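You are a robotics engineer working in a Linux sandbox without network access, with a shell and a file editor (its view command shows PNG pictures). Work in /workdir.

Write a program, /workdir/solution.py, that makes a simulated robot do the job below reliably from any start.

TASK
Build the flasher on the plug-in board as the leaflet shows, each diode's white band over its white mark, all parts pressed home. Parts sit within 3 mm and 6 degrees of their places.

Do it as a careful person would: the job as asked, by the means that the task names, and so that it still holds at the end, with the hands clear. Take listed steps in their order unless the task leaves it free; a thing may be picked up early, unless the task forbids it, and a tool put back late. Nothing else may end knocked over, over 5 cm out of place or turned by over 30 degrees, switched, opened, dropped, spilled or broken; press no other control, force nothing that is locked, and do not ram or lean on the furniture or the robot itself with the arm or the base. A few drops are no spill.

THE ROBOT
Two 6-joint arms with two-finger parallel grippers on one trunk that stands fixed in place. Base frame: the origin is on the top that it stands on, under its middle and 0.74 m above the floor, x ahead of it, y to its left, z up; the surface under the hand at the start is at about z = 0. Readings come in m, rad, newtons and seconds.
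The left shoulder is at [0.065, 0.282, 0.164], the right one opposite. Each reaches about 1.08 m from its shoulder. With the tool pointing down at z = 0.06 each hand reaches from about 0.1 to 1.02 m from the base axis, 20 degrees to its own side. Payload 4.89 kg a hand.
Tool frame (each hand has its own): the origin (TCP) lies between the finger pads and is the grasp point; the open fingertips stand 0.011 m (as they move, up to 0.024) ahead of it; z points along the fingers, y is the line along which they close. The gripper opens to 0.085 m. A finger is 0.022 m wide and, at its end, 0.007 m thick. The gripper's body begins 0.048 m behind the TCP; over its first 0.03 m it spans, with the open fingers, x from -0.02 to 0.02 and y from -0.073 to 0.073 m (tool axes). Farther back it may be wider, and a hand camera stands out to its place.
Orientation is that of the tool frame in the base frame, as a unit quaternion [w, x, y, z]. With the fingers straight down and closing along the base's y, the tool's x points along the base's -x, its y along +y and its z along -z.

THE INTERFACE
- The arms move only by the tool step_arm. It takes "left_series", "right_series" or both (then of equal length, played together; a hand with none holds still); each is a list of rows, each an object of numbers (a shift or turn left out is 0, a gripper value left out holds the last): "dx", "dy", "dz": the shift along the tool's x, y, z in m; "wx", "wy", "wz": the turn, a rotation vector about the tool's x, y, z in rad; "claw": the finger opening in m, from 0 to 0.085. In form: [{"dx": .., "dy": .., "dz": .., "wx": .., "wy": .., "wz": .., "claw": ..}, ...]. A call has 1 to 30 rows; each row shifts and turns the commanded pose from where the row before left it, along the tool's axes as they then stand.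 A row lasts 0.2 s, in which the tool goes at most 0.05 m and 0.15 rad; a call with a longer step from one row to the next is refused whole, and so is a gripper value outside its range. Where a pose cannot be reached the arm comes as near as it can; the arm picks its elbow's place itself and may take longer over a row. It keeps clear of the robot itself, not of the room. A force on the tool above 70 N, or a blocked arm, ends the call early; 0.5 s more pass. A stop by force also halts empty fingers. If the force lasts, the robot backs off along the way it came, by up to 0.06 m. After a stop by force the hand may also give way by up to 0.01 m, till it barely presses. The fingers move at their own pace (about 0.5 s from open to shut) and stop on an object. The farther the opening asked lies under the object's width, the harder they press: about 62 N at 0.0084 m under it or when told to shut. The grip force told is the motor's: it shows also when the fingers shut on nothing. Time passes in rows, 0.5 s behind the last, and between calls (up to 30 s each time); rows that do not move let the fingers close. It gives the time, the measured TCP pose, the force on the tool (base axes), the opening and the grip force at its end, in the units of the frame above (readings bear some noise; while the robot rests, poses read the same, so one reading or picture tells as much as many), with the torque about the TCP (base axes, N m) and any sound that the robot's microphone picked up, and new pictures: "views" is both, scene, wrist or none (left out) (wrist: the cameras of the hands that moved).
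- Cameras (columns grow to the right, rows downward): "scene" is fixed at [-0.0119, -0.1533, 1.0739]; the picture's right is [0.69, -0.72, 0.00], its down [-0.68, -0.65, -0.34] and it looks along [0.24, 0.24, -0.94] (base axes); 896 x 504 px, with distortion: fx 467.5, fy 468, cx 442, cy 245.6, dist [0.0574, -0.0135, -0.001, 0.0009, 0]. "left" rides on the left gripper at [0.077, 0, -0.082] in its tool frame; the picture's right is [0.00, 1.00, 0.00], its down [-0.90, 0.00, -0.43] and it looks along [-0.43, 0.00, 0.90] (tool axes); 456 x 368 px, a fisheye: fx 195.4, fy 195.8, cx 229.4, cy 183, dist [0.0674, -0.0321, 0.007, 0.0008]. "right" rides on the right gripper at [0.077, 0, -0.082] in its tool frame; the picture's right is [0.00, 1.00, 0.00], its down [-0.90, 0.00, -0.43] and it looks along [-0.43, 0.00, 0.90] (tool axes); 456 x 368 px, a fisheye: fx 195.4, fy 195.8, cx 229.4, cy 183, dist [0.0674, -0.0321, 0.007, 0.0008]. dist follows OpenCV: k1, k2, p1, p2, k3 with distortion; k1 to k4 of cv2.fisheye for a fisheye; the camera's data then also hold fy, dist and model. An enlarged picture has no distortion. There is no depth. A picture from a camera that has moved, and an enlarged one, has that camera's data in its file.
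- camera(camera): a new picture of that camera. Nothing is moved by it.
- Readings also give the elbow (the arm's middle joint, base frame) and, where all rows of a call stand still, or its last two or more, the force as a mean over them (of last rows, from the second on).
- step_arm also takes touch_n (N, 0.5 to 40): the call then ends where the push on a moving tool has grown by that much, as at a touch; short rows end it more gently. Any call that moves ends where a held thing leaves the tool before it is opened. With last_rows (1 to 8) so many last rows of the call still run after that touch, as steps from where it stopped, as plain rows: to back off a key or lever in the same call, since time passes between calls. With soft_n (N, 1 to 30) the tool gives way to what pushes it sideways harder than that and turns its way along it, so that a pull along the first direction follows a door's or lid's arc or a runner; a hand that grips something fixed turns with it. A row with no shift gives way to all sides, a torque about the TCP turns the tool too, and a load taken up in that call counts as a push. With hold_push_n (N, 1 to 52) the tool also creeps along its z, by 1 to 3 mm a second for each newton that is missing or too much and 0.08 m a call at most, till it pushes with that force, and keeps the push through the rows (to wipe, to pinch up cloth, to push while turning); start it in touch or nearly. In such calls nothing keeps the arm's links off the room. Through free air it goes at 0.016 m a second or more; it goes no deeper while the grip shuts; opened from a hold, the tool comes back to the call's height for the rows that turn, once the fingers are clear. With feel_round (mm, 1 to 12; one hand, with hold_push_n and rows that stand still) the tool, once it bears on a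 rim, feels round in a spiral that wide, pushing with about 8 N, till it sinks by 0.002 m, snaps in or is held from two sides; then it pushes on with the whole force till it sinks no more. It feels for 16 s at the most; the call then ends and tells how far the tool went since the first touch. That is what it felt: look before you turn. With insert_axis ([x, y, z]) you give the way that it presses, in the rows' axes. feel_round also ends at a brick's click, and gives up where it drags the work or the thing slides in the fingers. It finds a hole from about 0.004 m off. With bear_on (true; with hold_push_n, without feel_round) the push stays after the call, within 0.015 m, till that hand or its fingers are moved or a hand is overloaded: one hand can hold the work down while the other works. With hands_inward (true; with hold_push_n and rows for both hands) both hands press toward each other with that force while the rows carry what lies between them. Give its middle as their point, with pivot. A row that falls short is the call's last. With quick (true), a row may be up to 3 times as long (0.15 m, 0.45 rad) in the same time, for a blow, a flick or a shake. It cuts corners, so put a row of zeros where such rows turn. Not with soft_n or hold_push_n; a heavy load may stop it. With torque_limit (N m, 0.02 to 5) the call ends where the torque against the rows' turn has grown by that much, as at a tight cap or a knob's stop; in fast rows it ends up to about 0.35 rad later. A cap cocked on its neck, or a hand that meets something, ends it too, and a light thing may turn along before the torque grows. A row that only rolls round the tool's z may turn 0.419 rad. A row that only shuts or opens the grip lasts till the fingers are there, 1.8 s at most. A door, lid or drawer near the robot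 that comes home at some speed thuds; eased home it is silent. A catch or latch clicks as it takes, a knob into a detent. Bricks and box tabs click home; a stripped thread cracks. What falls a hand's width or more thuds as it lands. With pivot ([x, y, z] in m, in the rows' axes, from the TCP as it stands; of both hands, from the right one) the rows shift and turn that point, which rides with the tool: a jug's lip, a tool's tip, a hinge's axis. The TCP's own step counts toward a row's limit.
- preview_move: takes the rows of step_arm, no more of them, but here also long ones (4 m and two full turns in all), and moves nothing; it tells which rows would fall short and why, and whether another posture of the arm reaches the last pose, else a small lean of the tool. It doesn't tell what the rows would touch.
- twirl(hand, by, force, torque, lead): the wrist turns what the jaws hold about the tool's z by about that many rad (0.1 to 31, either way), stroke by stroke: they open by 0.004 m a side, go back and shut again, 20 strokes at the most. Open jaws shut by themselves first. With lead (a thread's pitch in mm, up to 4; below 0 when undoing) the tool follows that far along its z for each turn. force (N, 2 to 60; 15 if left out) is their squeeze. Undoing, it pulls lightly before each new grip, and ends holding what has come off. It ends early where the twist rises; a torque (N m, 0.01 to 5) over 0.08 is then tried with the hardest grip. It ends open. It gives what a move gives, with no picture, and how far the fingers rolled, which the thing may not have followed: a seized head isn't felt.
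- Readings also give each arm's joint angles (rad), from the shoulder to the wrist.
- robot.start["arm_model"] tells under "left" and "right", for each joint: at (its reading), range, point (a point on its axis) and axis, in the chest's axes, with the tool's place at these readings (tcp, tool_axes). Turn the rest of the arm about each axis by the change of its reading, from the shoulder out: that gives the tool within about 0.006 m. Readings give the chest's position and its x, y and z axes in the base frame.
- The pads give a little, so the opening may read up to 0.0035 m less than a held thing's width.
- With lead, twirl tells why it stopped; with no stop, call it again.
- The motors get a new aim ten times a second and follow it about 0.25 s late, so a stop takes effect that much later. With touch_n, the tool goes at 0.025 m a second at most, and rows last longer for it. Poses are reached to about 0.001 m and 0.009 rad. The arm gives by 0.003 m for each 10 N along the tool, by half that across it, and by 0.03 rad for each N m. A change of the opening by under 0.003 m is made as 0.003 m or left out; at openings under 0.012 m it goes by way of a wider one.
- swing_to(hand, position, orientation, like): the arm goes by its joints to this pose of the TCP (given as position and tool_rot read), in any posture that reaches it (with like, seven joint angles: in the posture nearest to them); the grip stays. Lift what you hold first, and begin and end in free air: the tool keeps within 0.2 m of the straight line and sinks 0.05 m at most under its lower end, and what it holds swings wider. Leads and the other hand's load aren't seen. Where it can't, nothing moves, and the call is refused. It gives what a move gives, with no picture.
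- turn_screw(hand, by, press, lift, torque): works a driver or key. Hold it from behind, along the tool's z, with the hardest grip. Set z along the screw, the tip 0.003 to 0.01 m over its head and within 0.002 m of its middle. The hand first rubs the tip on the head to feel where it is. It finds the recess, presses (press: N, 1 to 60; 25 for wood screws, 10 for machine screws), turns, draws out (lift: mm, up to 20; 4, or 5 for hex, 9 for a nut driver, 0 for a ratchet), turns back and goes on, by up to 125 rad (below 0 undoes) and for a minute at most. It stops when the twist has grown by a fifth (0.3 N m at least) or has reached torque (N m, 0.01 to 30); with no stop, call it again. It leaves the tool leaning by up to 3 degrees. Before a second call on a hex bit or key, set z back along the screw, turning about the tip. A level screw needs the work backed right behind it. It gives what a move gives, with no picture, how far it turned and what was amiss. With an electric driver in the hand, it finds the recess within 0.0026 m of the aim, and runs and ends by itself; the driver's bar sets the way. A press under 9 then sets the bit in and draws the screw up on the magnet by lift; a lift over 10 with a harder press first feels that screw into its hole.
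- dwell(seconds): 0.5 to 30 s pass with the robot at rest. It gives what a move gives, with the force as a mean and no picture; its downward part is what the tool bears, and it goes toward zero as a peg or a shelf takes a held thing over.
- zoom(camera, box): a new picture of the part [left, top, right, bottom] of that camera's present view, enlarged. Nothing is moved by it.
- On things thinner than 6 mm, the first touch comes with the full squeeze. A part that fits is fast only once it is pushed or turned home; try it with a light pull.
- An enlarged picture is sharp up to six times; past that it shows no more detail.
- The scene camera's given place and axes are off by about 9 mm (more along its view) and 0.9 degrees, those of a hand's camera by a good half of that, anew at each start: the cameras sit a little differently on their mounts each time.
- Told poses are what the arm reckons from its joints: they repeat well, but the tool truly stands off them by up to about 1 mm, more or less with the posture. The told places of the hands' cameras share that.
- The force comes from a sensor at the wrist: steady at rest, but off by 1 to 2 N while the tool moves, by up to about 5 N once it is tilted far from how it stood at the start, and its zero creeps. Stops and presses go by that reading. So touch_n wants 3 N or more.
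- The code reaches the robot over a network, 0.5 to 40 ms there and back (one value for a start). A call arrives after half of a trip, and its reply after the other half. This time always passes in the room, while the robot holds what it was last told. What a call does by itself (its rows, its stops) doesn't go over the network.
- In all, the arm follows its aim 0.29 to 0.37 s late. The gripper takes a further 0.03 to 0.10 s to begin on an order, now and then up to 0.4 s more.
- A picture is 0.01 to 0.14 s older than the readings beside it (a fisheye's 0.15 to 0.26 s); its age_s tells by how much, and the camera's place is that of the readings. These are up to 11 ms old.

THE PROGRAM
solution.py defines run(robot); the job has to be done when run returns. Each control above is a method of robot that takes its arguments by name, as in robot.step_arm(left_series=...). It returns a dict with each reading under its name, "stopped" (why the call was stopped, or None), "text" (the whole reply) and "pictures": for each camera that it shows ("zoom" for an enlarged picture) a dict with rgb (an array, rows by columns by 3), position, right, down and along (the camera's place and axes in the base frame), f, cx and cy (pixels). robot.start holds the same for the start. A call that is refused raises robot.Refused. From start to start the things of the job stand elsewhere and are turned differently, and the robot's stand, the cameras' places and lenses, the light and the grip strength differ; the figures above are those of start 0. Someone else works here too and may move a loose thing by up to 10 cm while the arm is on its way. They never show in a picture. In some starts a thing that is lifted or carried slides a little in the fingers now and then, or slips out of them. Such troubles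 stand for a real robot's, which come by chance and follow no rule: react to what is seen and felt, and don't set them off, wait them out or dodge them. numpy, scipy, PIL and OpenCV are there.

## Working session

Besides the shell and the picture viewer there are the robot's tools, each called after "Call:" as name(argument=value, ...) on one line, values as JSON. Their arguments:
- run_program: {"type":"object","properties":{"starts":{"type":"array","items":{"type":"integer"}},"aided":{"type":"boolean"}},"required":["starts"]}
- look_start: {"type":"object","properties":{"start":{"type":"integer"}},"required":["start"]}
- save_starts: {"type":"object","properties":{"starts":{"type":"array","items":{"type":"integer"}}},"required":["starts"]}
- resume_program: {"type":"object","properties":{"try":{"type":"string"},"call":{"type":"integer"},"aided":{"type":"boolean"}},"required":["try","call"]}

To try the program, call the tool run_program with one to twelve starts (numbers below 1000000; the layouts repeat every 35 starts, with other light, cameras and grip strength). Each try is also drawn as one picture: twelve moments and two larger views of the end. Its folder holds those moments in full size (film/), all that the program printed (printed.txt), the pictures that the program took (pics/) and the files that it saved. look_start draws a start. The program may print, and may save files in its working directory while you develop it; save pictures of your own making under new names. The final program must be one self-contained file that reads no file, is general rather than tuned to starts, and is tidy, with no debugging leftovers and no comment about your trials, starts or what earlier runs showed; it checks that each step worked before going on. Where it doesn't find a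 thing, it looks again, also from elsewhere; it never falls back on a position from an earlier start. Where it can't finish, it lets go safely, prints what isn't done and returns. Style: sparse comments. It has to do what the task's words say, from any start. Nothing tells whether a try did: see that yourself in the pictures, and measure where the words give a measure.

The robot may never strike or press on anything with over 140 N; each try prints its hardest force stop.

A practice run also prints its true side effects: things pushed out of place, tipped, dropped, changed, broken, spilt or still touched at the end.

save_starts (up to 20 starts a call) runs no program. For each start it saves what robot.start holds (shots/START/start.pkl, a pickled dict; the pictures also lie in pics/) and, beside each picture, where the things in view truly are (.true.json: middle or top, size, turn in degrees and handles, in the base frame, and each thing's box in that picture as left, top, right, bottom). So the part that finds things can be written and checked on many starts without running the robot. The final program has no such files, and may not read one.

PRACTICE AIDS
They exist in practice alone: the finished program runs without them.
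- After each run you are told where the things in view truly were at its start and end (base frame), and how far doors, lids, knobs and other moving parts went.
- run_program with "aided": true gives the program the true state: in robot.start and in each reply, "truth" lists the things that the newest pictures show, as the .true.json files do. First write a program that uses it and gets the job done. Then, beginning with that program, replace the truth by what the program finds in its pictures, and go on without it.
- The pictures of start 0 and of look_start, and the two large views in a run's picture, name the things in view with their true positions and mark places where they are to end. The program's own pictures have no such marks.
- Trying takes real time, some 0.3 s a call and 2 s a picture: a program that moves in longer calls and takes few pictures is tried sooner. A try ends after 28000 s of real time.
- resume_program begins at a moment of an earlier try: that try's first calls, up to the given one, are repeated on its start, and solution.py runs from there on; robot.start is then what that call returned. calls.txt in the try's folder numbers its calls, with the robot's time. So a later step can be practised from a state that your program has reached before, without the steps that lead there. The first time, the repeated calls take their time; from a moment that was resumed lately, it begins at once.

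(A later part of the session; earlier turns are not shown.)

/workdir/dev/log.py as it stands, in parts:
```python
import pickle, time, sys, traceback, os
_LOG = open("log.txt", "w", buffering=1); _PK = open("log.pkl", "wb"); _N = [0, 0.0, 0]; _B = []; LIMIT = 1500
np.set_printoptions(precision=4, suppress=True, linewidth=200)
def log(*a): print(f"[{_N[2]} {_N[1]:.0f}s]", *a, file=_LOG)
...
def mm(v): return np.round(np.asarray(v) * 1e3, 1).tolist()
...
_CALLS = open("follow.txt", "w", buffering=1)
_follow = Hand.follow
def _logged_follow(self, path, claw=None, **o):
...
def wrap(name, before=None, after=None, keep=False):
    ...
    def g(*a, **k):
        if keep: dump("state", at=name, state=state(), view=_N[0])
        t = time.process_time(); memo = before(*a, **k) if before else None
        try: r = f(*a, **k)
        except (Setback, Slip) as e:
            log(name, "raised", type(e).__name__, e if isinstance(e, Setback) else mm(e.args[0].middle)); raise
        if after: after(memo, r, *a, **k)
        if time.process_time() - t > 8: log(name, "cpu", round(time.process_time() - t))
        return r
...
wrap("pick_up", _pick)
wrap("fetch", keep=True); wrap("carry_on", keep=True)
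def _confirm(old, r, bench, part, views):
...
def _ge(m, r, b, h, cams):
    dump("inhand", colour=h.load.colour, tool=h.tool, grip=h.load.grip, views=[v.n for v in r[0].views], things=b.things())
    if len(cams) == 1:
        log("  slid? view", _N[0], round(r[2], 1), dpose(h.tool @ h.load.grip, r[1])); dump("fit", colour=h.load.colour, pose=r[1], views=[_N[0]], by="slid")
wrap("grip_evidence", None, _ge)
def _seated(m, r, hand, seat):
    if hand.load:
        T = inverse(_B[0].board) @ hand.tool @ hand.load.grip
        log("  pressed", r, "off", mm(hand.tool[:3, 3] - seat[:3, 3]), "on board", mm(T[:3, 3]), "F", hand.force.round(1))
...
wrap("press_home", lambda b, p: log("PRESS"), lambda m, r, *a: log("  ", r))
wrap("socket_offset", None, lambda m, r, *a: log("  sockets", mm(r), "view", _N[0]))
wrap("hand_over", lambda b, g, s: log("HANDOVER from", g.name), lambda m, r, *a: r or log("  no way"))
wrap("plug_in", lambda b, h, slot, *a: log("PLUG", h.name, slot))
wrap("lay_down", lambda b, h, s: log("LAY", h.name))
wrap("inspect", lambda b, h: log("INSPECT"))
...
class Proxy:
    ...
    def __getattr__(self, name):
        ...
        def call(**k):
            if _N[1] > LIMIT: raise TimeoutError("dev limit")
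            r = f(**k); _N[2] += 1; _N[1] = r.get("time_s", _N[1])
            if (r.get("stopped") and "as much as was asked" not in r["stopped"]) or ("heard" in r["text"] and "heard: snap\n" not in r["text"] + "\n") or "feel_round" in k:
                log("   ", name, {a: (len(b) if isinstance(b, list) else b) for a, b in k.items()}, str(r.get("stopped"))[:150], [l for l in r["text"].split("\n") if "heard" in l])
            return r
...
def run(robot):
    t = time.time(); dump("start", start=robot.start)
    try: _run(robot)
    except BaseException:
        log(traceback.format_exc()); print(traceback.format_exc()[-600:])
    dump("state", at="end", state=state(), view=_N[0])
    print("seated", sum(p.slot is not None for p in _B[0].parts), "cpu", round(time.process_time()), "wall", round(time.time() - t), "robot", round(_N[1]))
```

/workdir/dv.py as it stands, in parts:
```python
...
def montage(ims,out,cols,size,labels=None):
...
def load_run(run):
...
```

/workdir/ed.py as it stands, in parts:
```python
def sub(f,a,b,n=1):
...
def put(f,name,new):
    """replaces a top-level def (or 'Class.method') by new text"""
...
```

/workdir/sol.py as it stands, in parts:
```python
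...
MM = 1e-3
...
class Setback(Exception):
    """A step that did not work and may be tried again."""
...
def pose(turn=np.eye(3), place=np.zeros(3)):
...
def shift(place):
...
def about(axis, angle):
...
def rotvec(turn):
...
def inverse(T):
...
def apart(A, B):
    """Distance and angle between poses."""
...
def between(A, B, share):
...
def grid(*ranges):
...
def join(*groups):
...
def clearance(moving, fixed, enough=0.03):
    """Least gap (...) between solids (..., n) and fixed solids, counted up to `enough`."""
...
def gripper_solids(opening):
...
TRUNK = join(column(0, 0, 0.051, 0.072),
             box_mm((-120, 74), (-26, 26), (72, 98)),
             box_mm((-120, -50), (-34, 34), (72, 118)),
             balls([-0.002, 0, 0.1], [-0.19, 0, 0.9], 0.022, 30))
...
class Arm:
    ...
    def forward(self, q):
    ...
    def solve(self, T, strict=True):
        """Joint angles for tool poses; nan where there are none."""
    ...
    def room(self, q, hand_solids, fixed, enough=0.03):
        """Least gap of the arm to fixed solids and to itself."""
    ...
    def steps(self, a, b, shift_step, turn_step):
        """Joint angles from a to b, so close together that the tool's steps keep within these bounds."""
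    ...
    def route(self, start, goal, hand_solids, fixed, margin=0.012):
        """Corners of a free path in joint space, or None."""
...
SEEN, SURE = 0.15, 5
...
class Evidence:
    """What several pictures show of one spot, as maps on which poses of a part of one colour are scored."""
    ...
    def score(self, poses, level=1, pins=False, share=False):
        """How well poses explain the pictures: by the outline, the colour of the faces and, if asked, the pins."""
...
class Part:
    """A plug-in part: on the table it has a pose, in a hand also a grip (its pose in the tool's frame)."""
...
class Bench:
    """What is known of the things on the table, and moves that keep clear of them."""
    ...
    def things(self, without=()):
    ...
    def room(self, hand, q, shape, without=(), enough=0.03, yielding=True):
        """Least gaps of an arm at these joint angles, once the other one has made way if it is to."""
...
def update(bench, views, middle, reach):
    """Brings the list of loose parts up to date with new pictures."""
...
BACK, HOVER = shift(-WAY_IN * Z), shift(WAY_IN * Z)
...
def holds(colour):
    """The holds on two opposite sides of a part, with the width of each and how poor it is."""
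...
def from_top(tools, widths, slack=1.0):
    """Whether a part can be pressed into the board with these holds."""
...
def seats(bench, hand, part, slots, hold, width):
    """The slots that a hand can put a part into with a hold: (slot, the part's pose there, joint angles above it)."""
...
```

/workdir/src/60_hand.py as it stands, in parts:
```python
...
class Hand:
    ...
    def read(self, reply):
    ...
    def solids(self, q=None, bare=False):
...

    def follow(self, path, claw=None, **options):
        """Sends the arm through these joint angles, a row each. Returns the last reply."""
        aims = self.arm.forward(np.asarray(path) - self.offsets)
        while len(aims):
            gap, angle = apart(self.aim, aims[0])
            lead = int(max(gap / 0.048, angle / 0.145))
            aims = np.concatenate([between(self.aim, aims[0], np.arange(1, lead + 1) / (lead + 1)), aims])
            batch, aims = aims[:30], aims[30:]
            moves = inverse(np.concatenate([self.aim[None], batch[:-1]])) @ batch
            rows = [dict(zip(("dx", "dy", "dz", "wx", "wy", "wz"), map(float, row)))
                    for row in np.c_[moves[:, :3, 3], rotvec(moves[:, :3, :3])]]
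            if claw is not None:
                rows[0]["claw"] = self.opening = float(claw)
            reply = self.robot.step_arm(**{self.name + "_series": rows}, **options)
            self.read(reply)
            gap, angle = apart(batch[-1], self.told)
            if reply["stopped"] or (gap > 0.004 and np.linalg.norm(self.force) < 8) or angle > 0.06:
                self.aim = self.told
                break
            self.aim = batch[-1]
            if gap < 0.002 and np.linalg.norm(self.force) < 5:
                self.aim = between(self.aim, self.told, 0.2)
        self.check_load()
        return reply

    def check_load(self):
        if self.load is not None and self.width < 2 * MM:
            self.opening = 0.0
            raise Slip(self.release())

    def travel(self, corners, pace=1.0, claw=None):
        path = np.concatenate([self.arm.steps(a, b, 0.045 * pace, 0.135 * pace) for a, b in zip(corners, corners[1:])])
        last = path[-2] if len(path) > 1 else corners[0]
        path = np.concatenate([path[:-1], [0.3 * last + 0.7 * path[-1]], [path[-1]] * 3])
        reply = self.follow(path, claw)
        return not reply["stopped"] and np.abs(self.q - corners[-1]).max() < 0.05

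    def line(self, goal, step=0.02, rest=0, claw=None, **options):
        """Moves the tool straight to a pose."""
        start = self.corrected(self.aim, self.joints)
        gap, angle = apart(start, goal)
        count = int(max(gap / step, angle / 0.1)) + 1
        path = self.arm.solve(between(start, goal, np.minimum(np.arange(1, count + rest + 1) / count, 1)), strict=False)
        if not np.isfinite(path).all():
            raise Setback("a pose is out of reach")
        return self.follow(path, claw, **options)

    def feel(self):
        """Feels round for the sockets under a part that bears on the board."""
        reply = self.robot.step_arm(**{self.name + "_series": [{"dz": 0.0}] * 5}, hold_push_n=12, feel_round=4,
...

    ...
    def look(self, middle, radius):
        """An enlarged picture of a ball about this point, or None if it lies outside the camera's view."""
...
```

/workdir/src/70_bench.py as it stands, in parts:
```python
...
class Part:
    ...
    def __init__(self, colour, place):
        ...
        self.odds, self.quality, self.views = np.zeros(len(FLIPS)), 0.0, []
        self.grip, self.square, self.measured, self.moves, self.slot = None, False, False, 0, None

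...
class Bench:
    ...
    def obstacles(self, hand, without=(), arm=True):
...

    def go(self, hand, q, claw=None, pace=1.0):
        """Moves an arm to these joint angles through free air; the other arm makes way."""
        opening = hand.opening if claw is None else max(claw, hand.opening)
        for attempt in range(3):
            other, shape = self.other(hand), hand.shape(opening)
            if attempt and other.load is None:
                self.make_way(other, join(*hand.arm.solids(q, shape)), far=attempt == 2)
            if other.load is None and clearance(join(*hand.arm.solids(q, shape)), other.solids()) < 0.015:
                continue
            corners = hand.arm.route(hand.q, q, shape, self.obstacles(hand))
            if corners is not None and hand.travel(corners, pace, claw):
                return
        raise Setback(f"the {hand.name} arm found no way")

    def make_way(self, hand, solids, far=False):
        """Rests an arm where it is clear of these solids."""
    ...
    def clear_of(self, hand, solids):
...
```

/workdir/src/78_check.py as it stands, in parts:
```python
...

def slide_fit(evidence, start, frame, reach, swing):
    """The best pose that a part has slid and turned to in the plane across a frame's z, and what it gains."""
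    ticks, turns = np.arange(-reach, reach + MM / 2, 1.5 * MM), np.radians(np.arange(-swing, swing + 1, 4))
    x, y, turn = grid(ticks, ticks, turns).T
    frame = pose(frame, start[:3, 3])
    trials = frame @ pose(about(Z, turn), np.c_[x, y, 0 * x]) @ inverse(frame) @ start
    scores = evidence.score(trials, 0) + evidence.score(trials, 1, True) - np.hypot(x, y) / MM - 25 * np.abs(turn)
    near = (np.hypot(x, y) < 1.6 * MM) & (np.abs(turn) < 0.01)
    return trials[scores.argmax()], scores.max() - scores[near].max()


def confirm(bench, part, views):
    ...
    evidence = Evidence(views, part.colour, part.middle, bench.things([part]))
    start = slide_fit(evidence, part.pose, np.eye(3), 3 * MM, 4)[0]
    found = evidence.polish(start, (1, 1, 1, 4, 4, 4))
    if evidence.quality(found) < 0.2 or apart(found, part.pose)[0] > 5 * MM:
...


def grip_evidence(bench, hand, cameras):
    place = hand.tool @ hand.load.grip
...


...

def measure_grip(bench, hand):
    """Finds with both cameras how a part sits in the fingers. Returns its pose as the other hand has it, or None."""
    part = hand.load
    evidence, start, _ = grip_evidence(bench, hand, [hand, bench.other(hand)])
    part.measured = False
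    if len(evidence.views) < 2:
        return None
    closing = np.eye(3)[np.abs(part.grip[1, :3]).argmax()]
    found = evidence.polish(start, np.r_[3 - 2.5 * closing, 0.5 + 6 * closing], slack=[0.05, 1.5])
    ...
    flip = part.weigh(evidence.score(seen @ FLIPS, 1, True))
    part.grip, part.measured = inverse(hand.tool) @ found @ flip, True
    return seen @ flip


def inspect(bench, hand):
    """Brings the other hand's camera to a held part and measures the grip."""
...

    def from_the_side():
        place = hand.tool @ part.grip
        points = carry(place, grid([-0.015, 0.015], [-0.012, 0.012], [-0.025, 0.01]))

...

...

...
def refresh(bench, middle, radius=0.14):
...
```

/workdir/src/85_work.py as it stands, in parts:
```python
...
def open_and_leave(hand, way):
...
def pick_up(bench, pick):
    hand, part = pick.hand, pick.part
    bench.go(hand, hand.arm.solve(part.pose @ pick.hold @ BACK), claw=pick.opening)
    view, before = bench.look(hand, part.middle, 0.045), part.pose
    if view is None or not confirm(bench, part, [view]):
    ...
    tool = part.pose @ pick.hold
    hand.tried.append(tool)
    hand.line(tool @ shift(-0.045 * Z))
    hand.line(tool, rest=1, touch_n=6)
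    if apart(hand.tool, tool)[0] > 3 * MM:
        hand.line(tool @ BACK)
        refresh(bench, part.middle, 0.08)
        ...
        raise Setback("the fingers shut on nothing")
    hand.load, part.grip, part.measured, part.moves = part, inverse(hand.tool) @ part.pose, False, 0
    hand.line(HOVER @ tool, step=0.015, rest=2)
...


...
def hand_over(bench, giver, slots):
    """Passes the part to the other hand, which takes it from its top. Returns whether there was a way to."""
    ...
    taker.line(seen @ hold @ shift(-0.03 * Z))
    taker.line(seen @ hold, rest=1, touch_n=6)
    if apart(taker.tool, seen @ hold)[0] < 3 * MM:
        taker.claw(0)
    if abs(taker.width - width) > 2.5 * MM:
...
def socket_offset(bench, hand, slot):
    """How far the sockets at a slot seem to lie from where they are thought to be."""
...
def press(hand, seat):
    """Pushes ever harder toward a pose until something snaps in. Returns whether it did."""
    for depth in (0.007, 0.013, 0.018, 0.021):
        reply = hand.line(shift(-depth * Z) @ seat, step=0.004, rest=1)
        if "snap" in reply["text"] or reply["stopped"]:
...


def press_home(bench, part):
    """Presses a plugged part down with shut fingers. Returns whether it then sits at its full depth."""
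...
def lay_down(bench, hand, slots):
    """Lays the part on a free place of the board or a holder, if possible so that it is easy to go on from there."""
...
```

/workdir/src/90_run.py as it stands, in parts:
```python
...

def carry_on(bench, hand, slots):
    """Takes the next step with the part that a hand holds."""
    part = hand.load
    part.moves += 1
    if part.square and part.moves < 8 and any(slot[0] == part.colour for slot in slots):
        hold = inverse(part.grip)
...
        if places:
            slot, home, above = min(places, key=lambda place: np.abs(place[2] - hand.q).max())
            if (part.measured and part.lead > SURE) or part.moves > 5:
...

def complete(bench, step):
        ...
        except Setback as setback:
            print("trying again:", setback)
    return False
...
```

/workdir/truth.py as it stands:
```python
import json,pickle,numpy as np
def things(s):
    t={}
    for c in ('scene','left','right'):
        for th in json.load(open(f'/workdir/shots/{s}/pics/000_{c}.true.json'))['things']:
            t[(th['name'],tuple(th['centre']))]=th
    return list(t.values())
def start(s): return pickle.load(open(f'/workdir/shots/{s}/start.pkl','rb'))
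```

```bash
cd /workdir; for s in 6 22; do f=runs/016_start$s/log.txt; n=$(grep -n "found no way" $f | head -1 | cut -d: -f1); head -$n $f | grep -v "^\[[0-9 s]*\] \(HANDOVER\|STOCK\)\|fetch raised" | cut -c1-170 > v/l$s.txt; done; cat v/l6.txt | sed 's/\[[0-9]* [0-9]*s\] *//' | tail -42; grep -c "" v/l22.txt
```

```text
PLUG right ('black', -62, -92.5, 0)
slid? view 147 27.3 d[4.5, -0.0, -3.0] r[0.0, -0.0, -0.0]
INSPECT
grip r view 149 q 0.38 lead 24 d[2.2, 0.3, 0.4] r[0.1, -0.8, -0.2] at [-3.1, 0.1, 16.0] other d[-0.5, -0.0, -0.5]
PLUG right ('black', -62, -92.5, 0)
sockets [0.1, 0.2, -0.0] view 150
pressed True off [0.3, 0.4, 1.2] on board [-61.5, -93.5, 13.7] F [ 0.8 -4.2 -1.1]
PICK black right x cost 2.1 tilt 0 open 43 [482.2, -201.6, 15.0] up [-0. -1.  0.] lead 26
confirm black True views [151] d[0.2, 0.0, -0.7] r[-0.0, -0.1, -0.0] lead 34 
grip r view 153 q 0.49 lead 27 d[0.5, -0.8, 0.9] r[-0.3, 0.1, 0.1] at [9.1, 0.5, 16.5] other d[0.2, -0.1, -0.4]
grip l view 155 q 0.42 lead 23 d[-0.1, -0.1, -0.4] r[0.1, 0.6, 0.1] at [0.0, -0.1, 17.7] other d[-0.0, 0.1, -0.2]
PLUG left ('black', -62, 107.5, 0)
slid? view 156 12.8 d[1.5, -0.0, -1.5] r[0.0, 0.0, 0.0]
INSPECT
grip l view 158 q 0.48 lead 17 d[0.2, 0.5, 0.2] r[-0.0, -0.3, -0.1] at [-0.2, 0.4, 17.5] other d[0.0, -0.8, 0.1]
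PLUG left ('black', -62, 107.5, 0)
sockets [-0.6, 0.5, -0.0] view 159
pressed True off [0.1, -0.5, 0.4] on board [-61.9, 106.2, 12.9] F [-0.5  0.2  1.1]
PICK orange left x cost 1.6 tilt 0 open 52 [368.7, 440.4, 9.0] up [-0.  1.  0.] lead 23
confirm orange True views [160] d[0.0, -0.0, 0.3] r[0.0, -0.1, 0.0] lead 31 
grip l view 162 q 0.42 lead 28 d[0.7, 0.2, -0.1] r[0.3, -0.0, -0.0] at [1.0, 0.7, 15.8] other d[-0.1, 0.4, -0.0]
grip r view 164 q 0.48 lead 28 d[-0.1, -0.2, 0.5] r[0.1, 0.3, 0.1] at [0.5, -0.2, 17.4] other d[0.0, -0.5, -0.2]
PLUG right ('orange', -18, -62, 90)
slid? view 165 14.0 d[1.5, -0.0, -3.0] r[-0.0, -4.0, 0.0]
INSPECT
grip r view 167 q 0.42 lead 27 d[-0.6, -0.7, -1.0] r[-0.1, -0.3, 0.2] at [1.1, -0.9, 18.4] other d[-0.3, -0.4, -0.9]
PLUG right ('orange', -18, -62, 90)
sockets [-0.1, 0.2, -0.0] view 168
pressed True off [-0.0, -0.2, 0.8] on board [-18.5, -61.4, 13.3] F [0.6 0.  0.6]
PICK orange right x cost 1.6 tilt 0 open 52 [155.8, -98.1, 9.0] up [-0. -1. -0.] lead 23
confirm orange True views [169] d[-0.1, -0.0, 0.2] r[0.0, 0.2, -0.0] lead 38 
grip r view 171 q 0.49 lead 33 d[0.1, -1.5, 0.1] r[-1.5, -0.1, 0.0] at [0.3, -0.1, 14.9] other d[0.7, 1.1, 0.0]
grip l view 173 q 0.52 lead 28 d[-0.0, 0.3, -0.1] r[0.0, 1.0, -0.1] at [0.2, 0.3, 18.5] other d[0.2, -0.2, 0.2]
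PLUG left ('orange', -18, 62, 90)
slid? view 174 5.1 d[0.0, 0.0, 0.0] r[0.0, -4.0, 0.0]
INSPECT
grip l view 176 q 0.50 lead 31 d[-0.6, -0.5, 0.5] r[0.1, 1.9, 0.1] at [0.8, -0.2, 18.0] other d[0.2, -0.3, -0.2]
PLUG left ('orange', -18, 62, 90)
sockets [-0.1, -0.2, -0.0] view 177
pressed True off [-0.2, 0.1, 1.4] on board [-18.2, 61.2, 13.9] F [ 2.9 -2.7 -5.4]
PICK green left x cost 2.0 tilt 0 open 52 [137.5, -301.5, 9.0] up [-0. -1.  0.] lead 23
pick_up raised Setback the left arm found no way
140
```

```bash
cd /workdir && grep -n -B4 -A7 "raised" runs/016_start6/log.txt | cut -c1-200 | head -22; echo; grep -A12 "PICK green" runs/016_start6/log.txt | head -8 | cut -c1-200;  tail -4 runs/016_start6/follow.txt; echo;  grep -v "grip\|slid\|INSPECT\|PLUG\|sockets" v/l22.txt | tail -32 | cut -c1-150
```

```text
16-[163 167s] PICK white left x cost 2.2 tilt 0 open 52 [585.0, 344.1, 9.0] up [ 0.  1. -0.] lead 19
17-[165 173s]   confirm white True views [117] d[0.4, -0.1, 0.4] r[-0.0, -0.9, -0.0] lead 33 
18-[170 180s] REFRESH [585.5, 344.0, 9.0] 0.14
19-[176 190s]   parts 13
20:[176 190s] pick_up raised Setback the fingers shut on nothing
21:[176 190s] fetch raised Setback the fingers shut on nothing
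22-[176 190s] PICK white left x cost 1.6 tilt 0 open 52 [589.3, 421.8, 9.0] up [-0.  1. -0.] lead 14
23-[178 197s]   confirm white True views [121] d[0.2, 0.0, -0.0] r[0.0, -0.3, -0.0] lead 33 
24-[182 204s] HANDOVER from left
25-[187 219s]   grip l view 123 q 0.43 lead 32 d[0.6, 0.7, -0.4] r[1.0, -0.1, -0.1] at [0.5, 0.6, 15.8] other d[0.5, -0.0, -0.0]
26-[194 226s]   grip r view 125 q 0.33 lead 32 d[-1.1, 0.6, 0.9] r[-0.1, -0.5, -0.2] at [1.1, 0.6, 17.9] other d[0.3, -0.9, -0.7]
27-[194 226s] PLUG right ('white', -96, -48, 90)
28-[196 232s]   slid? view 126 8.8 d[-3.0, -0.0, 1.5] r[-0.0, 4.0, 0.0]
--
99-[380 550s] PLUG left ('orange', -18, 62, 90)
100-[382 552s]   sockets [-0.1, -0.2, -0.0] view 177
101-[386 558s]   pressed True off [-0.2, 0.1, 1.4] on board [-18.2, 61.2, 13.9] F [ 2.9 -2.7 -5.4]
102-[388 561s] PICK green left x cost 2.0 tilt 0 open 52 [137.5, -301.5, 9.0] up [-0. -1.  0.] lead 23
103:[390 573s] pick_up raised Setback the left arm found no way
104:[390 573s] fetch raised Setback the left arm found no way
105-[390 573s] PICK green left x cost 2.0 tilt 0 open 52 [137.5, -301.5, 9.0] up [-0. -1.  0.] lead 23
106:[390 573s] pick_up raised Setback the left arm found no way

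[388 561s] PICK green left x cost 2.0 tilt 0 open 52 [137.5, -301.5, 9.0] up [-0. -1.  0.] lead 23
[390 573s] pick_up raised Setback the left arm found no way
[390 573s] fetch raised Setback the left arm found no way
[390 573s] PICK green left x cost 2.0 tilt 0 open 52 [137.5, -301.5, 9.0] up [-0. -1.  0.] lead 23
[390 573s] pick_up raised Setback the left arm found no way
[390 573s] fetch raised Setback the left arm found no way
[390 573s] PICK green left x cost 2.0 tilt 0 open 52 [137.5, -301.5, 9.0] up [-0. -1.  0.] lead 23
[390 573s] pick_up raised Setback the left arm found no way
388 560.8 l open_and_leave 5  [312.1, 100.8, 114.9] miss [-0.2, -0.1, 2.0] 0.28 F [-0.2, 0.6, -0.4] w 30.4
390 572.6 r make_way 50  [-129.5, -772.1, 420.0] miss [-1.0, 1.5, 0.2] 0.29 F [0.5, -0.2, 0.4] w 50.3
391 589.9 l make_way 20  [434.7, 560.5, 421.2] miss [-0.3, 0.1, 1.0] 0.24 F [-0.2, 0.5, -0.1] w 30.4
392 594.4 r make_way 19  [434.9, -562.4, 419.6] miss [0.2, -1.1, -0.2] 0.46 F [0.5, -0.4, 0.3] w 50.3

[347 492s]   confirm red False views [163] d[0.0, 0.0, 0.0] r[0.0, 0.0, 0.0] lead 16 [360.3, 407.3, 9.0]
[347 492s] REFRESH [360.3, 407.3, 9.0] 0.14
[353 500s]   parts 13
[353 500s] pick_up raised Setback the red diode is not where it was
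[353 500s] PICK green right x cost 1.6 tilt 0 open 52 [366.6, -347.1, 8.9] up [ 0. -1.  0.] lead 22
[355 504s]   confirm green True views [167] d[-0.2, -0.0, 0.7] r[-0.0, -0.5, 0.0] lead 39 
[358 509s] REFRESH [367.2, -347.5, 9.0] 0.08
[364 519s]   parts 13
[364 519s] pick_up raised Setback the fingers met something
[364 519s] PICK red left x cost 1.6 tilt 0 open 52 [447.9, 372.2, 9.0] up [-0. -1. -0.] lead 21
[366 523s]   confirm red True views [171] d[-0.1, -0.0, 0.1] r[-0.0, 0.1, 0.0] lead 38 
[395 580s]   pressed True off [-0.0, -0.0, 1.1] on board [18.5, 100.1, 13.6] F [-0.4  0.4  0.3]
[397 582s] PICK green left x cost 2.0 tilt 0 open 52 [367.0, -347.5, 9.0] up [ 0. -1.  0.] lead 48
[401 597s]   confirm green True views [180] d[0.1, 0.1, -0.1] r[-0.0, 0.4, 0.0] lead 63 
[430 648s]   pressed True off [-0.0, 0.2, 0.7] on board [17.8, -100.2, 13.2] F [ 1.   1.1 -7.2]
[432 652s] PICK blue left x cost 1.6 tilt 0 open 52 [490.5, 209.1, 8.9] up [-0.  1.  0.] lead 22
[434 657s]   confirm blue True views [189] d[-0.0, -0.0, 0.2] r[-0.0, -0.7, 0.0] lead 34 
[461 703s]   pressed True off [0.2, 0.1, 1.3] on board [68.8, -35.0, 13.8] F [ 0.4  0.6 -3.3]
[463 706s] PICK blue right z cost 2.3 tilt 0 open 55 [262.4, -131.3, 8.9] up [-0.  1. -0.] lead 20
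[465 710s]   confirm blue True views [198] d[-0.1, 0.0, -0.1] r[-0.0, 0.2, 0.0] lead 49 
[492 760s]     step_arm {'left_series': 5, 'hold_push_n': 12, 'feel_round': 4, 'insert_axis': 3} stopped in row 5 (left hand): it sank and bears again
[495 764s]   pressed True off [0.5, -0.6, 0.2] on board [68.0, 35.0, 12.7] F [-0.5  0.   1.2]
[497 767s] PICK beige left x cost 1.8 tilt 0 open 52 [68.0, -236.8, 9.0] up [-0. -1.  0.] lead 17
[501 780s]   confirm beige True views [207] d[0.0, -0.0, -0.2] r[-0.0, -0.1, 0.0] lead 24 
[525 822s]   pressed True off [0.7, -0.2, 1.4] on board [69.2, -99.4, 13.9] F [  1.4   4.6 -10.2]
[527 826s] PICK beige left x cost 2.5 tilt 15 open 52 [247.5, 425.2, 9.0] up [0. 1. 0.] lead 43
[529 830s]   confirm beige True views [214] d[0.2, -0.1, 0.1] r[0.0, 0.6, 0.0] lead 43 
[532 832s] REFRESH [247.3, 425.4, 8.9] 0.08
[538 839s]   parts 13
[538 839s] pick_up raised Setback the fingers met something
[538 839s] PICK beige right x cost 2.9 tilt 15 open 52 [247.5, 425.3, 8.9] up [ 0.  1. -0.] lead 55
[540 850s] pick_up raised Setback the right arm found no way
```

```bash
cd /workdir && grep -E "^(35[4-8]|52[89]|53[0-2]|489|49[0-5]) " runs/016_start22/follow.txt; echo; grep "touch_n': 6" runs/016_start*/follow.txt | awk '{print $1,$3,$4,$5,$11,$12,$13,$14,$15,$17,$18,$19}' | cut -d: -f2 | head -24
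```

```text
354 504.0 r go 13  [367.8, -347.8, 87.1] miss [1.5, -0.5, 2.0] 0.33 F [0.1, 0.5, -0.4] w 52.7
356 505.0 r pick_up 1  [368.1, -347.7, 72.5] miss [1.2, -0.0, 2.4] 0.23 F [-0.1, 0.2, -0.1] w 52.7
357 507.7 r pick_up 4 {'touch_n': 6} [368.7, -347.8, 27.6] miss [1.8, -0.1, 2.5] 0.25 F [0.2, 0.1, -0.3] w 52.7
358 509.2 r pick_up 4  [368.0, -347.8, 87.7] miss [1.1, -0.1, 2.6] 0.36 F [-0.4, 0.5, -0.9] w 52.7
489 748.0 l plug_in 4  [398.5, 75.9, 72.9] miss [-0.1, 0.5, -0.1] 0.15 F [-0.6, -0.2, 0.3] w 38.4
490 749.6 l plug_in 5 {'touch_n': 7} [398.7, 76.4, 64.1] miss [0.1, 1.0, 8.1] 0.25 F [-0.4, 1.2, 0.9] w 38.4
491 750.7 l plug_in 2  [398.7, 76.2, 64.1] miss [-0.0, -0.2, 5.0] 0.28 F [-2.4, 5.1, 14.3] w 38.4
493 761.7 l press 6  [397.9, 76.2, 55.8] miss [-0.0, -0.2, 11.8] 0.29 F [-7.7, 3.8, 31.0] w 38.4
494 763.0 l press 3  [398.4, 75.9, 51.2] miss [0.5, -0.5, 13.2] 0.61 F [-7.9, 3.6, 34.7] w 38.0
495 764.3 l press 3  [398.4, 75.8, 51.2] miss [0.0, -0.1, -0.0] 0.06 F [-0.5, 0.0, 1.2] w 38.0
528 829.5 l go 15  [255.1, 445.3, 90.7] miss [0.6, -0.7, 0.5] 0.22 F [0.2, 0.5, 0.1] w 50.8
530 830.5 l pick_up 1  [253.4, 442.6, 76.4] miss [0.5, 0.0, 0.8] 0.15 F [-0.2, 0.4, 0.4] w 50.8
531 831.4 l pick_up 4 {'touch_n': 6} [252.2, 440.7, 69.2] miss [2.9, 9.2, 37.0] 0.24 F [-0.2, 0.7, 0.3] w 50.8
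532 832.5 l pick_up 2  [254.3, 446.5, 90.5] miss [0.2, 0.2, 0.4] 0.62 F [-0.5, 0.3, -0.1] w 50.8

131 r pick_up 4 miss [-0.1, 0.3, 0.2] 0.29 [-0.2, 0.3, -0.1]
140 l hand_over 3 miss [0.2, 0.8, 0.1] 0.15 [0.6, 0.2, -0.3]
158 r pick_up 4 miss [0.0, -0.1, -0.5] 0.12 [-0.1, -0.3, 0.0]
167 l hand_over 3 miss [0.1, -0.3, -0.4] 0.27 [-0.1, -0.2, -0.4]
193 r pick_up 4 miss [0.6, -0.1, -0.1] 0.23 [-0.3, 0.1, -0.1]
201 l hand_over 3 miss [0.6, 0.8, 2.1] 0.08 [1.7, 0.7, 0.4]
225 l pick_up 4 miss [0.1, 0.6, 0.9] 0.46 [-0.1, -0.3, 0.2]
234 r hand_over 3 miss [-0.2, 0.5, -0.4] 0.32 [1.9, -0.2, 0.4]
258 l pick_up 4 miss [0.9, -0.2, -0.2] 0.31 [0.2, -0.1, -0.1]
267 r hand_over 3 miss [-0.3, 0.3, -0.3] 0.15 [-1.5, 0.7, 1.1]
285 r pick_up 4 miss [-0.7, -0.6, 1.5] 0.26 [0.1, 0.2, -0.2]
294 l hand_over 3 miss [-0.2, 0.1, 0.3] 0.33 [-0.5, -0.7, -0.8]
318 l pick_up 4 miss [0.1, -0.1, 0.0] 0.32 [-0.3, -1.4, -0.8]
326 r hand_over 3 miss [0.7, -0.3, 0.7] 0.28 [2.6, -1.2, 0.9]
357 r pick_up 4 miss [1.8, -0.1, 2.5] 0.25 [0.2, 0.1, -0.3]
368 l pick_up 4 miss [-0.6, 0.4, 0.9] 0.15 [0.4, 0.2, 0.2]
377 r hand_over 3 miss [0.6, -0.5, 1.4] 0.31 [-1.6, 0.7, 0.7]
403 l pick_up 4 miss [0.0, -0.1, 0.1] 0.19 [0.5, 0.2, 0.4]
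411 r hand_over 3 miss [-0.5, -0.0, 0.1] 0.2 [1.9, -1.3, 0.2]
436 l pick_up 4 miss [0.1, -0.3, 0.0] 0.26 [-0.2, 0.4, 0.3]
444 r hand_over 3 miss [-0.1, -0.3, 2.4] 0.14 [1.2, 2.2, 0.4]
467 r pick_up 4 miss [-0.7, -0.6, 0.5] 0.24 [-0.2, 0.1, 0.1]
475 l hand_over 3 miss [-0.5, 0.2, -0.1] 0.16 [1.1, 0.5, 0.6]
503 l pick_up 4 miss [0.4, -0.3, 0.9] 0.28 [-0.5, 0.5, 0.0]
```

```bash
cd /workdir && ls runs/016_start22 runs/016_start22/film; grep -E "^ *(52[89]|53[0-2])\b" runs/016_start22/calls.txt | cut -c1-400; python3 - <<'E'
from dv import *
L,V=load_run('016_start22')
for n in (214,):
    print(V[n].joints)
montage([V[n].rgb for n in (214,215,216,217)],'v/a.png',4,380)
E
```

```text
runs/016_start22:
calls.txt
film
film.png
follow.txt
log.pkl
log.txt
pics
printed.txt
solution.py

runs/016_start22/film:
00_0s.png
01_30s.png
02_83s.png
03_118s.png
04_147s.png
05_195s.png
06_277s.png
07_355s.png
08_439s.png
09_551s.png
10_760s.png
11_866s.png
528 829.5 s step_arm
529 829.5 s zoom
530 830.5 s step_arm
531 831.4 s step_arm
532 832.5 s step_arm
[-0.995 -0.707  2.635  1.676  1.504 -2.901]
```

View /workdir/v/a.png

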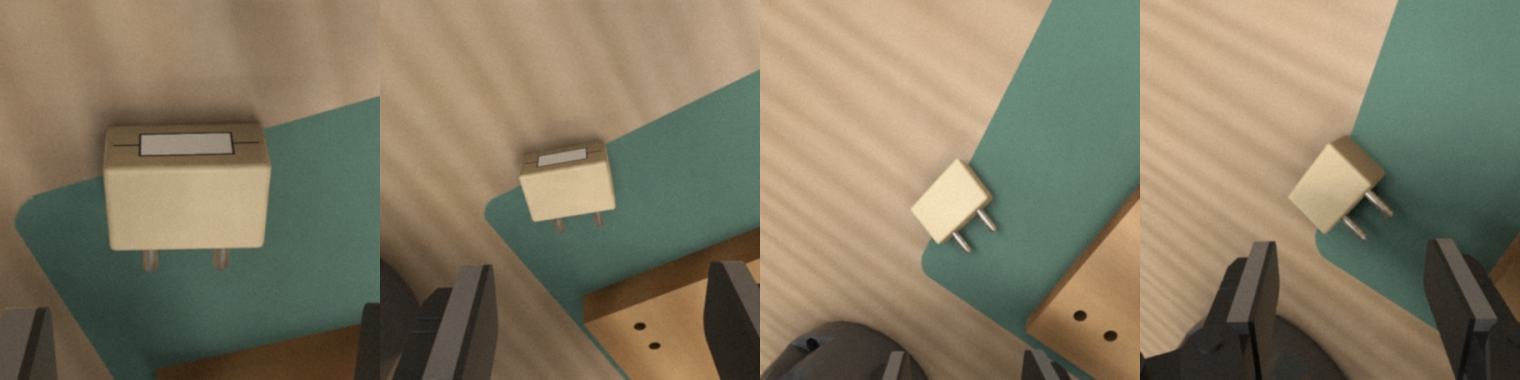

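```bash
cd /workdir && cat >> dv.py <<'E'

class _R: pass
def restore(L,V,entry):
    r=_R(); r.start=next(e for e in L if e['kind']=='start')['start']; b=Bench(r); S=entry['state']
    b.board,b.holders,b.leaflet=S['board'],S['holders'],S['leaflet']
    for d in S['parts']:
        p=Part(d['colour'],d['pose']); p.__dict__.update(d); p.views=[V[n] for n in d['views'] if n in V]; b.parts.append(p)
    for h,d in zip(b.hands,S['hands']):
        h.__dict__.update(d); h.load=None if d['load'] is None else b.parts[d['load']]
    return b
def state_at(run,call):
    L,V=load_run(run); return restore(L,V,[e for e in L if e['kind']=='state' and e['call']<=call][-1]),L,V
E
python3 - <<'E'
from dv import *
b,L,V=state_at('016_start22',527)
h=b.hands[0]; q=V[214].joints+h.offsets
T=h.arm.forward(q); print(T.round(3))
for d in (0,.015,.022,.04,.06):
    q=h.arm.solve(T@shift(d*Z)); inner,fore,outer=h.arm.solids(q,gripper_solids(.052))
    print(d,q.round(2),[ (n,(clearance(outer[8:],s,.1)*1e3).round(1)) for n,s in (('inner',inner),('fore',fore),('foot',h.arm.foot),('things',b.things()))], h.arm.room(q,gripper_solids(.052),TRUNK))
print([ (clearance(outer[k:k+1],join(inner,h.arm.foot),.1)*1e3).round() for k in range(len(outer))])
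E
```

```text
[[ 0.312  0.947 -0.08   0.256]
 [ 0.915 -0.322 -0.244  0.445]
 [-0.257  0.003 -0.966  0.091]
 [ 0.     0.     0.     1.   ]]
0 [-0.99 -0.71  2.64  1.68  1.5  -2.9 ] [('inner', np.float64(32.7)), ('fore', np.float64(73.0)), ('foot', np.float64(59.3)), ('things', np.float64(53.0))] [0.03]
0.015 [-0.99 -0.69  2.67  1.73  1.5  -2.9 ] [('inner', np.float64(27.3)), ('fore', np.float64(73.0)), ('foot', np.float64(57.7)), ('things', np.float64(38.0))] [0.03]
0.022 [-0.99 -0.69  2.69  1.75  1.5  -2.89] [('inner', np.float64(25.5)), ('fore', np.float64(73.0)), ('foot', np.float64(59.6)), ('things', np.float64(31.0))] [0.02952581]
0.04 [-0.98 -0.66  2.73  1.82  1.5  -2.89] [('inner', np.float64(23.3)), ('fore', np.float64(73.0)), ('foot', np.float64(55.3)), ('things', np.float64(13.0))] [0.0273205]
0.06 [-0.97 -0.62  2.78  1.91  1.5  -2.88] [('inner', np.float64(24.2)), ('fore', np.float64(73.0)), ('foot', np.float64(55.1)), ('things', np.float64(5.4))] [0.01195564]
[np.float64(12.0), np.float64(14.0), np.float64(18.0), np.float64(37.0), np.float64(37.0), np.float64(24.0), np.float64(46.0), np.float64(63.0), np.float64(78.0), np.float64(74.0), np.float64(63.0), np.float64(100.0), np.float64(100.0), np.float64(84.0), np.float64(44.0), np.float64(24.0), np.float64(100.0), np.float64(41.0), np.float64(48.0), np.float64(60.0), np.float64(76.0), np.float64(94.0), np.float64(100.0)]
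```

```bash
cd /workdir && python3 - <<'E'
from ed import *
put('60_hand.py','Hand.follow','''
    def follow(self, path, claw=None, **options):
        """Sends the arm through these joint angles, a row each. Returns the last reply."""
        aims = self.arm.forward(np.asarray(path) - self.offsets)
        while len(aims):
            gap, angle = apart(self.aim, aims[0])
            lead = int(max(gap / 0.048, angle / 0.145))
            aims = np.concatenate([between(self.aim, aims[0], np.arange(1, lead + 1) / (lead + 1)), aims])
            batch, aims = aims[:30], aims[30:]
            moves = inverse(np.concatenate([self.aim[None], batch[:-1]])) @ batch
            rows = [dict(zip(("dx", "dy", "dz", "wx", "wy", "wz"), map(float, row)))
                    for row in np.c_[moves[:, :3, 3], rotvec(moves[:, :3, :3])]]
            if claw is not None:
                rows[0]["claw"] = self.opening = float(claw)
            reply = self.robot.step_arm(**{self.name + "_series": rows}, **options)
            self.read(reply)
            self.aim = batch[-1]
            gap, angle = apart(self.aim, self.told)
            free = np.linalg.norm(self.force) < 5
            if reply["stopped"] or (gap > 0.008 and free) or angle > 0.06:
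                self.aim = self.told
                break
            if free and not len(aims):
                self.aim = pose(between(self.aim, self.told, 0.25)[:3, :3],
                                between(self.aim, self.told, min(0.2 + 0.4 * gap / MM, 0.9))[:3, 3])
        self.check_load()
        return reply
''')
put('60_hand.py','Hand.travel','''
    def travel(self, corners, pace=1.0, claw=None):
        path = np.concatenate([self.arm.steps(a, b, 0.045 * pace, 0.135 * pace) for a, b in zip(corners, corners[1:])])
        last = path[-2] if len(path) > 1 else corners[0]
        path = np.concatenate([path[:-1], [0.3 * last + 0.7 * path[-1]], [path[-1]] * 3])
        if self.follow(path, claw)["stopped"]:
            raise Setback(f"the {self.name} arm was stopped")
        return np.abs(self.q - corners[-1]).max() < 0.05
''')
sub('60_hand.py','def line(self, goal, step=0.02, rest=0,','def line(self, goal, step=0.02, rest=1,')
sub('60_hand.py','''    def feel(self''','''    def creep(self, goal):
        """Moves slowly to a pose unless something is in the way. Returns whether it got there."""
        for _ in range(3):
            gap = apart(self.tool, goal)[0]
            reply = self.line(goal, touch_n=6)
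            if not reply["stopped"] or not 2 * MM < apart(self.tool, goal)[0] < gap - 3 * MM:
                break
        if not reply["stopped"] and apart(self.tool, goal)[0] > MM:
            self.line(goal, touch_n=6)
        return apart(self.tool, goal)[0] < 3 * MM

    def feel(self''')
put('70_bench.py','Bench.go','''
    def go(self, hand, q, claw=None, pace=1.0):
        """Moves an arm to these joint angles through free air; the other arm makes way."""
        other, shape = self.other(hand), hand.shape(hand.opening if claw is None else max(claw, hand.opening))
        there = join(*hand.arm.solids(q, shape))
        self.clear_of(other, there)
        for attempt in range(3):
            if attempt and other.load is None:
                self.make_way(other, there, far=attempt == 2)
            corners = hand.arm.route(hand.q, q, shape, self.obstacles(hand))
            if corners is not None and hand.travel(corners, pace, claw):
                return
        raise Setback(f"the {hand.name} arm found no way")
''')
put('78_check.py','slide_fit','''
def slide_fit(evidence, start, frame, reach, swing):
    """The best pose that a part may have slid and turned to in the plane across a frame's z."""
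    ticks, turns = np.arange(-reach, reach + MM / 2, 1.5 * MM), np.radians(np.arange(-swing, swing + 1, 4))
    x, y, turn = grid(ticks, ticks, turns).T
    frame = pose(frame, start[:3, 3])
    trials = frame @ pose(about(Z, turn), np.c_[x, y, 0 * x]) @ inverse(frame) @ start
    scores = evidence.score(trials, 0) + evidence.score(trials, 1, True)
    return trials[np.argmax(scores - np.hypot(x, y) / MM - 25 * np.abs(turn))]
''')
sub('78_check.py','3 * MM, 4)[0]\n','3 * MM, 4)\n')
s=open('src/78_check.py').read(); a=s.index('def grip_evidence'); b=s.index('def measure_grip'); open('src/78_check.py','w').write(s[:a]+s[b:])
sub('78_check.py','''    part = hand.load
    evidence, start, _ = grip_evidence(bench, hand, [hand, bench.other(hand)])
    part.measured = False
    if len(evidence.views) < 2:
        return None
''','''    part, start = hand.load, hand.tool @ hand.load.grip
    views = [bench.look(one, start[:3, 3], 0.045) for one in (hand, bench.other(hand))]
    if None in views:
        return None
    evidence = Evidence(views, part.colour, start[:3, 3], bench.things(), shaded=True)
    start = slide_fit(evidence, start, hand.tool[:3, :3] @ about(X, np.pi / 2), 12 * MM, 24)
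''')
sub('78_check.py','part.grip, part.measured = inverse(hand.tool) @ found @ flip, True','part.grip = inverse(hand.tool) @ found @ flip')
sub('78_check.py','''        from_the_side()
    measure_grip(bench, hand)
''','''        from_the_side()
    return measure_grip(bench, hand) is not None
''')
sub('70_bench.py','self.grip, self.square, self.measured, self.moves, self.slot = None, False, False, 0, None','self.grip, self.square, self.moves, self.slot = None, False, 0, None')
sub('85_work.py','hand.load, part.grip, part.measured, part.moves = part, inverse(hand.tool) @ part.pose, False, 0','hand.load, part.grip, part.moves = part, inverse(hand.tool) @ part.pose, 0')
sub('85_work.py','''    bench.go(hand, hand.arm.solve(part.pose @ pick.hold @ BACK), claw=pick.opening)
''','''    hand.tried.append(part.pose @ pick.hold)
    bench.go(hand, hand.arm.solve(part.pose @ pick.hold @ BACK), claw=pick.opening)
''')
sub('85_work.py','''    hand.tried.append(tool)
    hand.line(tool @ shift(-0.045 * Z))
    hand.line(tool, rest=1, touch_n=6)
    if apart(hand.tool, tool)[0] > 3 * MM:
''','''    hand.line(tool @ shift(-0.045 * Z))
    if not hand.creep(tool):
''')
sub('85_work.py','''    taker.line(seen @ hold, rest=1, touch_n=6)
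    if apart(taker.tool, seen @ hold)[0] < 3 * MM:
''','''    if taker.creep(seen @ hold):
''')
put('85_work.py','plug_in','''
def plug_in(bench, hand, slots):
    """Plugs the held part into one of these slots. Returns whether the hand's hold allows that."""
    part = hand.load

    def nearest_seat():
        hold = inverse(part.grip)
        places = seats(bench, hand, part, slots, hold, hand.width) if from_top(hold, hand.width, slack=2) else []
        return min(places, key=lambda place: np.abs(place[2] - hand.q).max(), default=None)

    def outside():
        return hand.tool[2, 3] - tool[2, 3] > 0.0128

    place = nearest_seat()
    if place is None:
        return False
    bench.go(hand, place[2], pace=0.8)
    if part.moves < 5 and not (inspect(bench, hand) and part.lead > SURE):
        raise Setback("the part is hard to see in the fingers")
    place = nearest_seat()
    if place is None:
        return False
    slot, home, above = place
    if np.abs(above - hand.q).max() > 0.05:
        bench.go(hand, above, pace=0.8)
    tool = shift(socket_offset(bench, hand, slot)) @ home @ inverse(part.grip)
    hand.line(shift(0.026 * Z) @ tool, step=0.015)
    hand.line(shift(0.02 * Z) @ tool)
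    reply = hand.line(shift(0.005 * Z) @ tool, step=0.004, touch_n=7)
    if outside():
        hand.line(shift(-0.005 * Z) @ hand.tool)
    if outside():
        reply = hand.feel()
    if outside():
        hand.line(HOVER @ tool, step=0.015)
        part.odds = 0 * part.odds
        raise Setback("the pins missed their sockets")
    seat = shift((tool[2, 3] - hand.tool[2, 3]) * Z) @ hand.tool
    snapped = "snap" in reply["text"] or press(hand, seat)
    open_and_leave(hand, HOVER @ seat)
    part.slot, part.pose = slot, home
    if not snapped and not press_home(bench, part):
        bench.parts.remove(part)
        refresh(bench, part.middle, 0.07)
    return True
''')
s=open('src/85_work.py').read().replace(', rest=1)',')'); open('src/85_work.py','w').write(s)
put('90_run.py','carry_on','''
def carry_on(bench, hand, slots):
    """Takes the next step with the part that a hand holds."""
    part = hand.load
    part.moves += 1
    wanted = part.square and part.moves < 7 and any(slot[0] == part.colour for slot in slots)
    if not (wanted and (plug_in(bench, hand, slots) or hand_over(bench, hand, slots))):
        lay_down(bench, hand, slots)
''')
sub('90_run.py','''            print("trying again:", setback)''','''            reason = setback''')
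s=open('dev/log.py').read(); a=s.index('def _ge('); b=s.index('def _seated'); s=s[:a]+s[b:]
s=s.replace('''wrap("plug_in", lambda b, h, slot, *a: log("PLUG", h.name, slot))\n''','').replace('log("  sockets", mm(r), "view", _N[0])','log("  PLUG", a[1].name, a[2], "sockets", mm(r), "view", _N[0])')
s=s.replace('''"as much as was asked" not in r["stopped"])''','''(k.get("touch_n") == 6 or "as much as was asked" not in r["stopped"]))''')
s=s.replace('''        except (Setback, Slip) as e:
            log(''','''        except (Setback, Slip) as e:
            if keep: _E.append(str(e)[:34] if isinstance(e, Setback) else "slip")
            if keep: log(''').replace('_B = [];','_B = []; _E = [];').replace('''"robot", round(_N[1]))''','''"robot", round(_N[1]), {e: _E.count(e) for e in _E})''')
open('dev/log.py','w').write(s)
E
python3 build.py log; grep -n "^def _grip" -A5 dev/log.py | head -8
```

```text
67:def _grip(old, r, bench, hand):
68-    p = hand.load; helper = True
69-    log("  grip", hand.name[0], "view", _N[0], f"q {p.quality:.2f} lead {p.lead:.0f}", "NONE" if r is None else dpose(old, p.grip), "at", mm(p.grip[:3, 3]), "other " + dpose(hand.tool @ p.grip, r).split(" r")[0] if helper and r is not None else "")
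70-    dump("fit", colour=p.colour, pose=hand.tool @ p.grip, views=[_N[0] - 1, _N[0]] if helper else [_N[0]], ok=r is not None, by="grip")
71-wrap("measure_grip", lambda b, h: h.load.grip, _grip)
72-def _seated(m, r, hand, seat):
```

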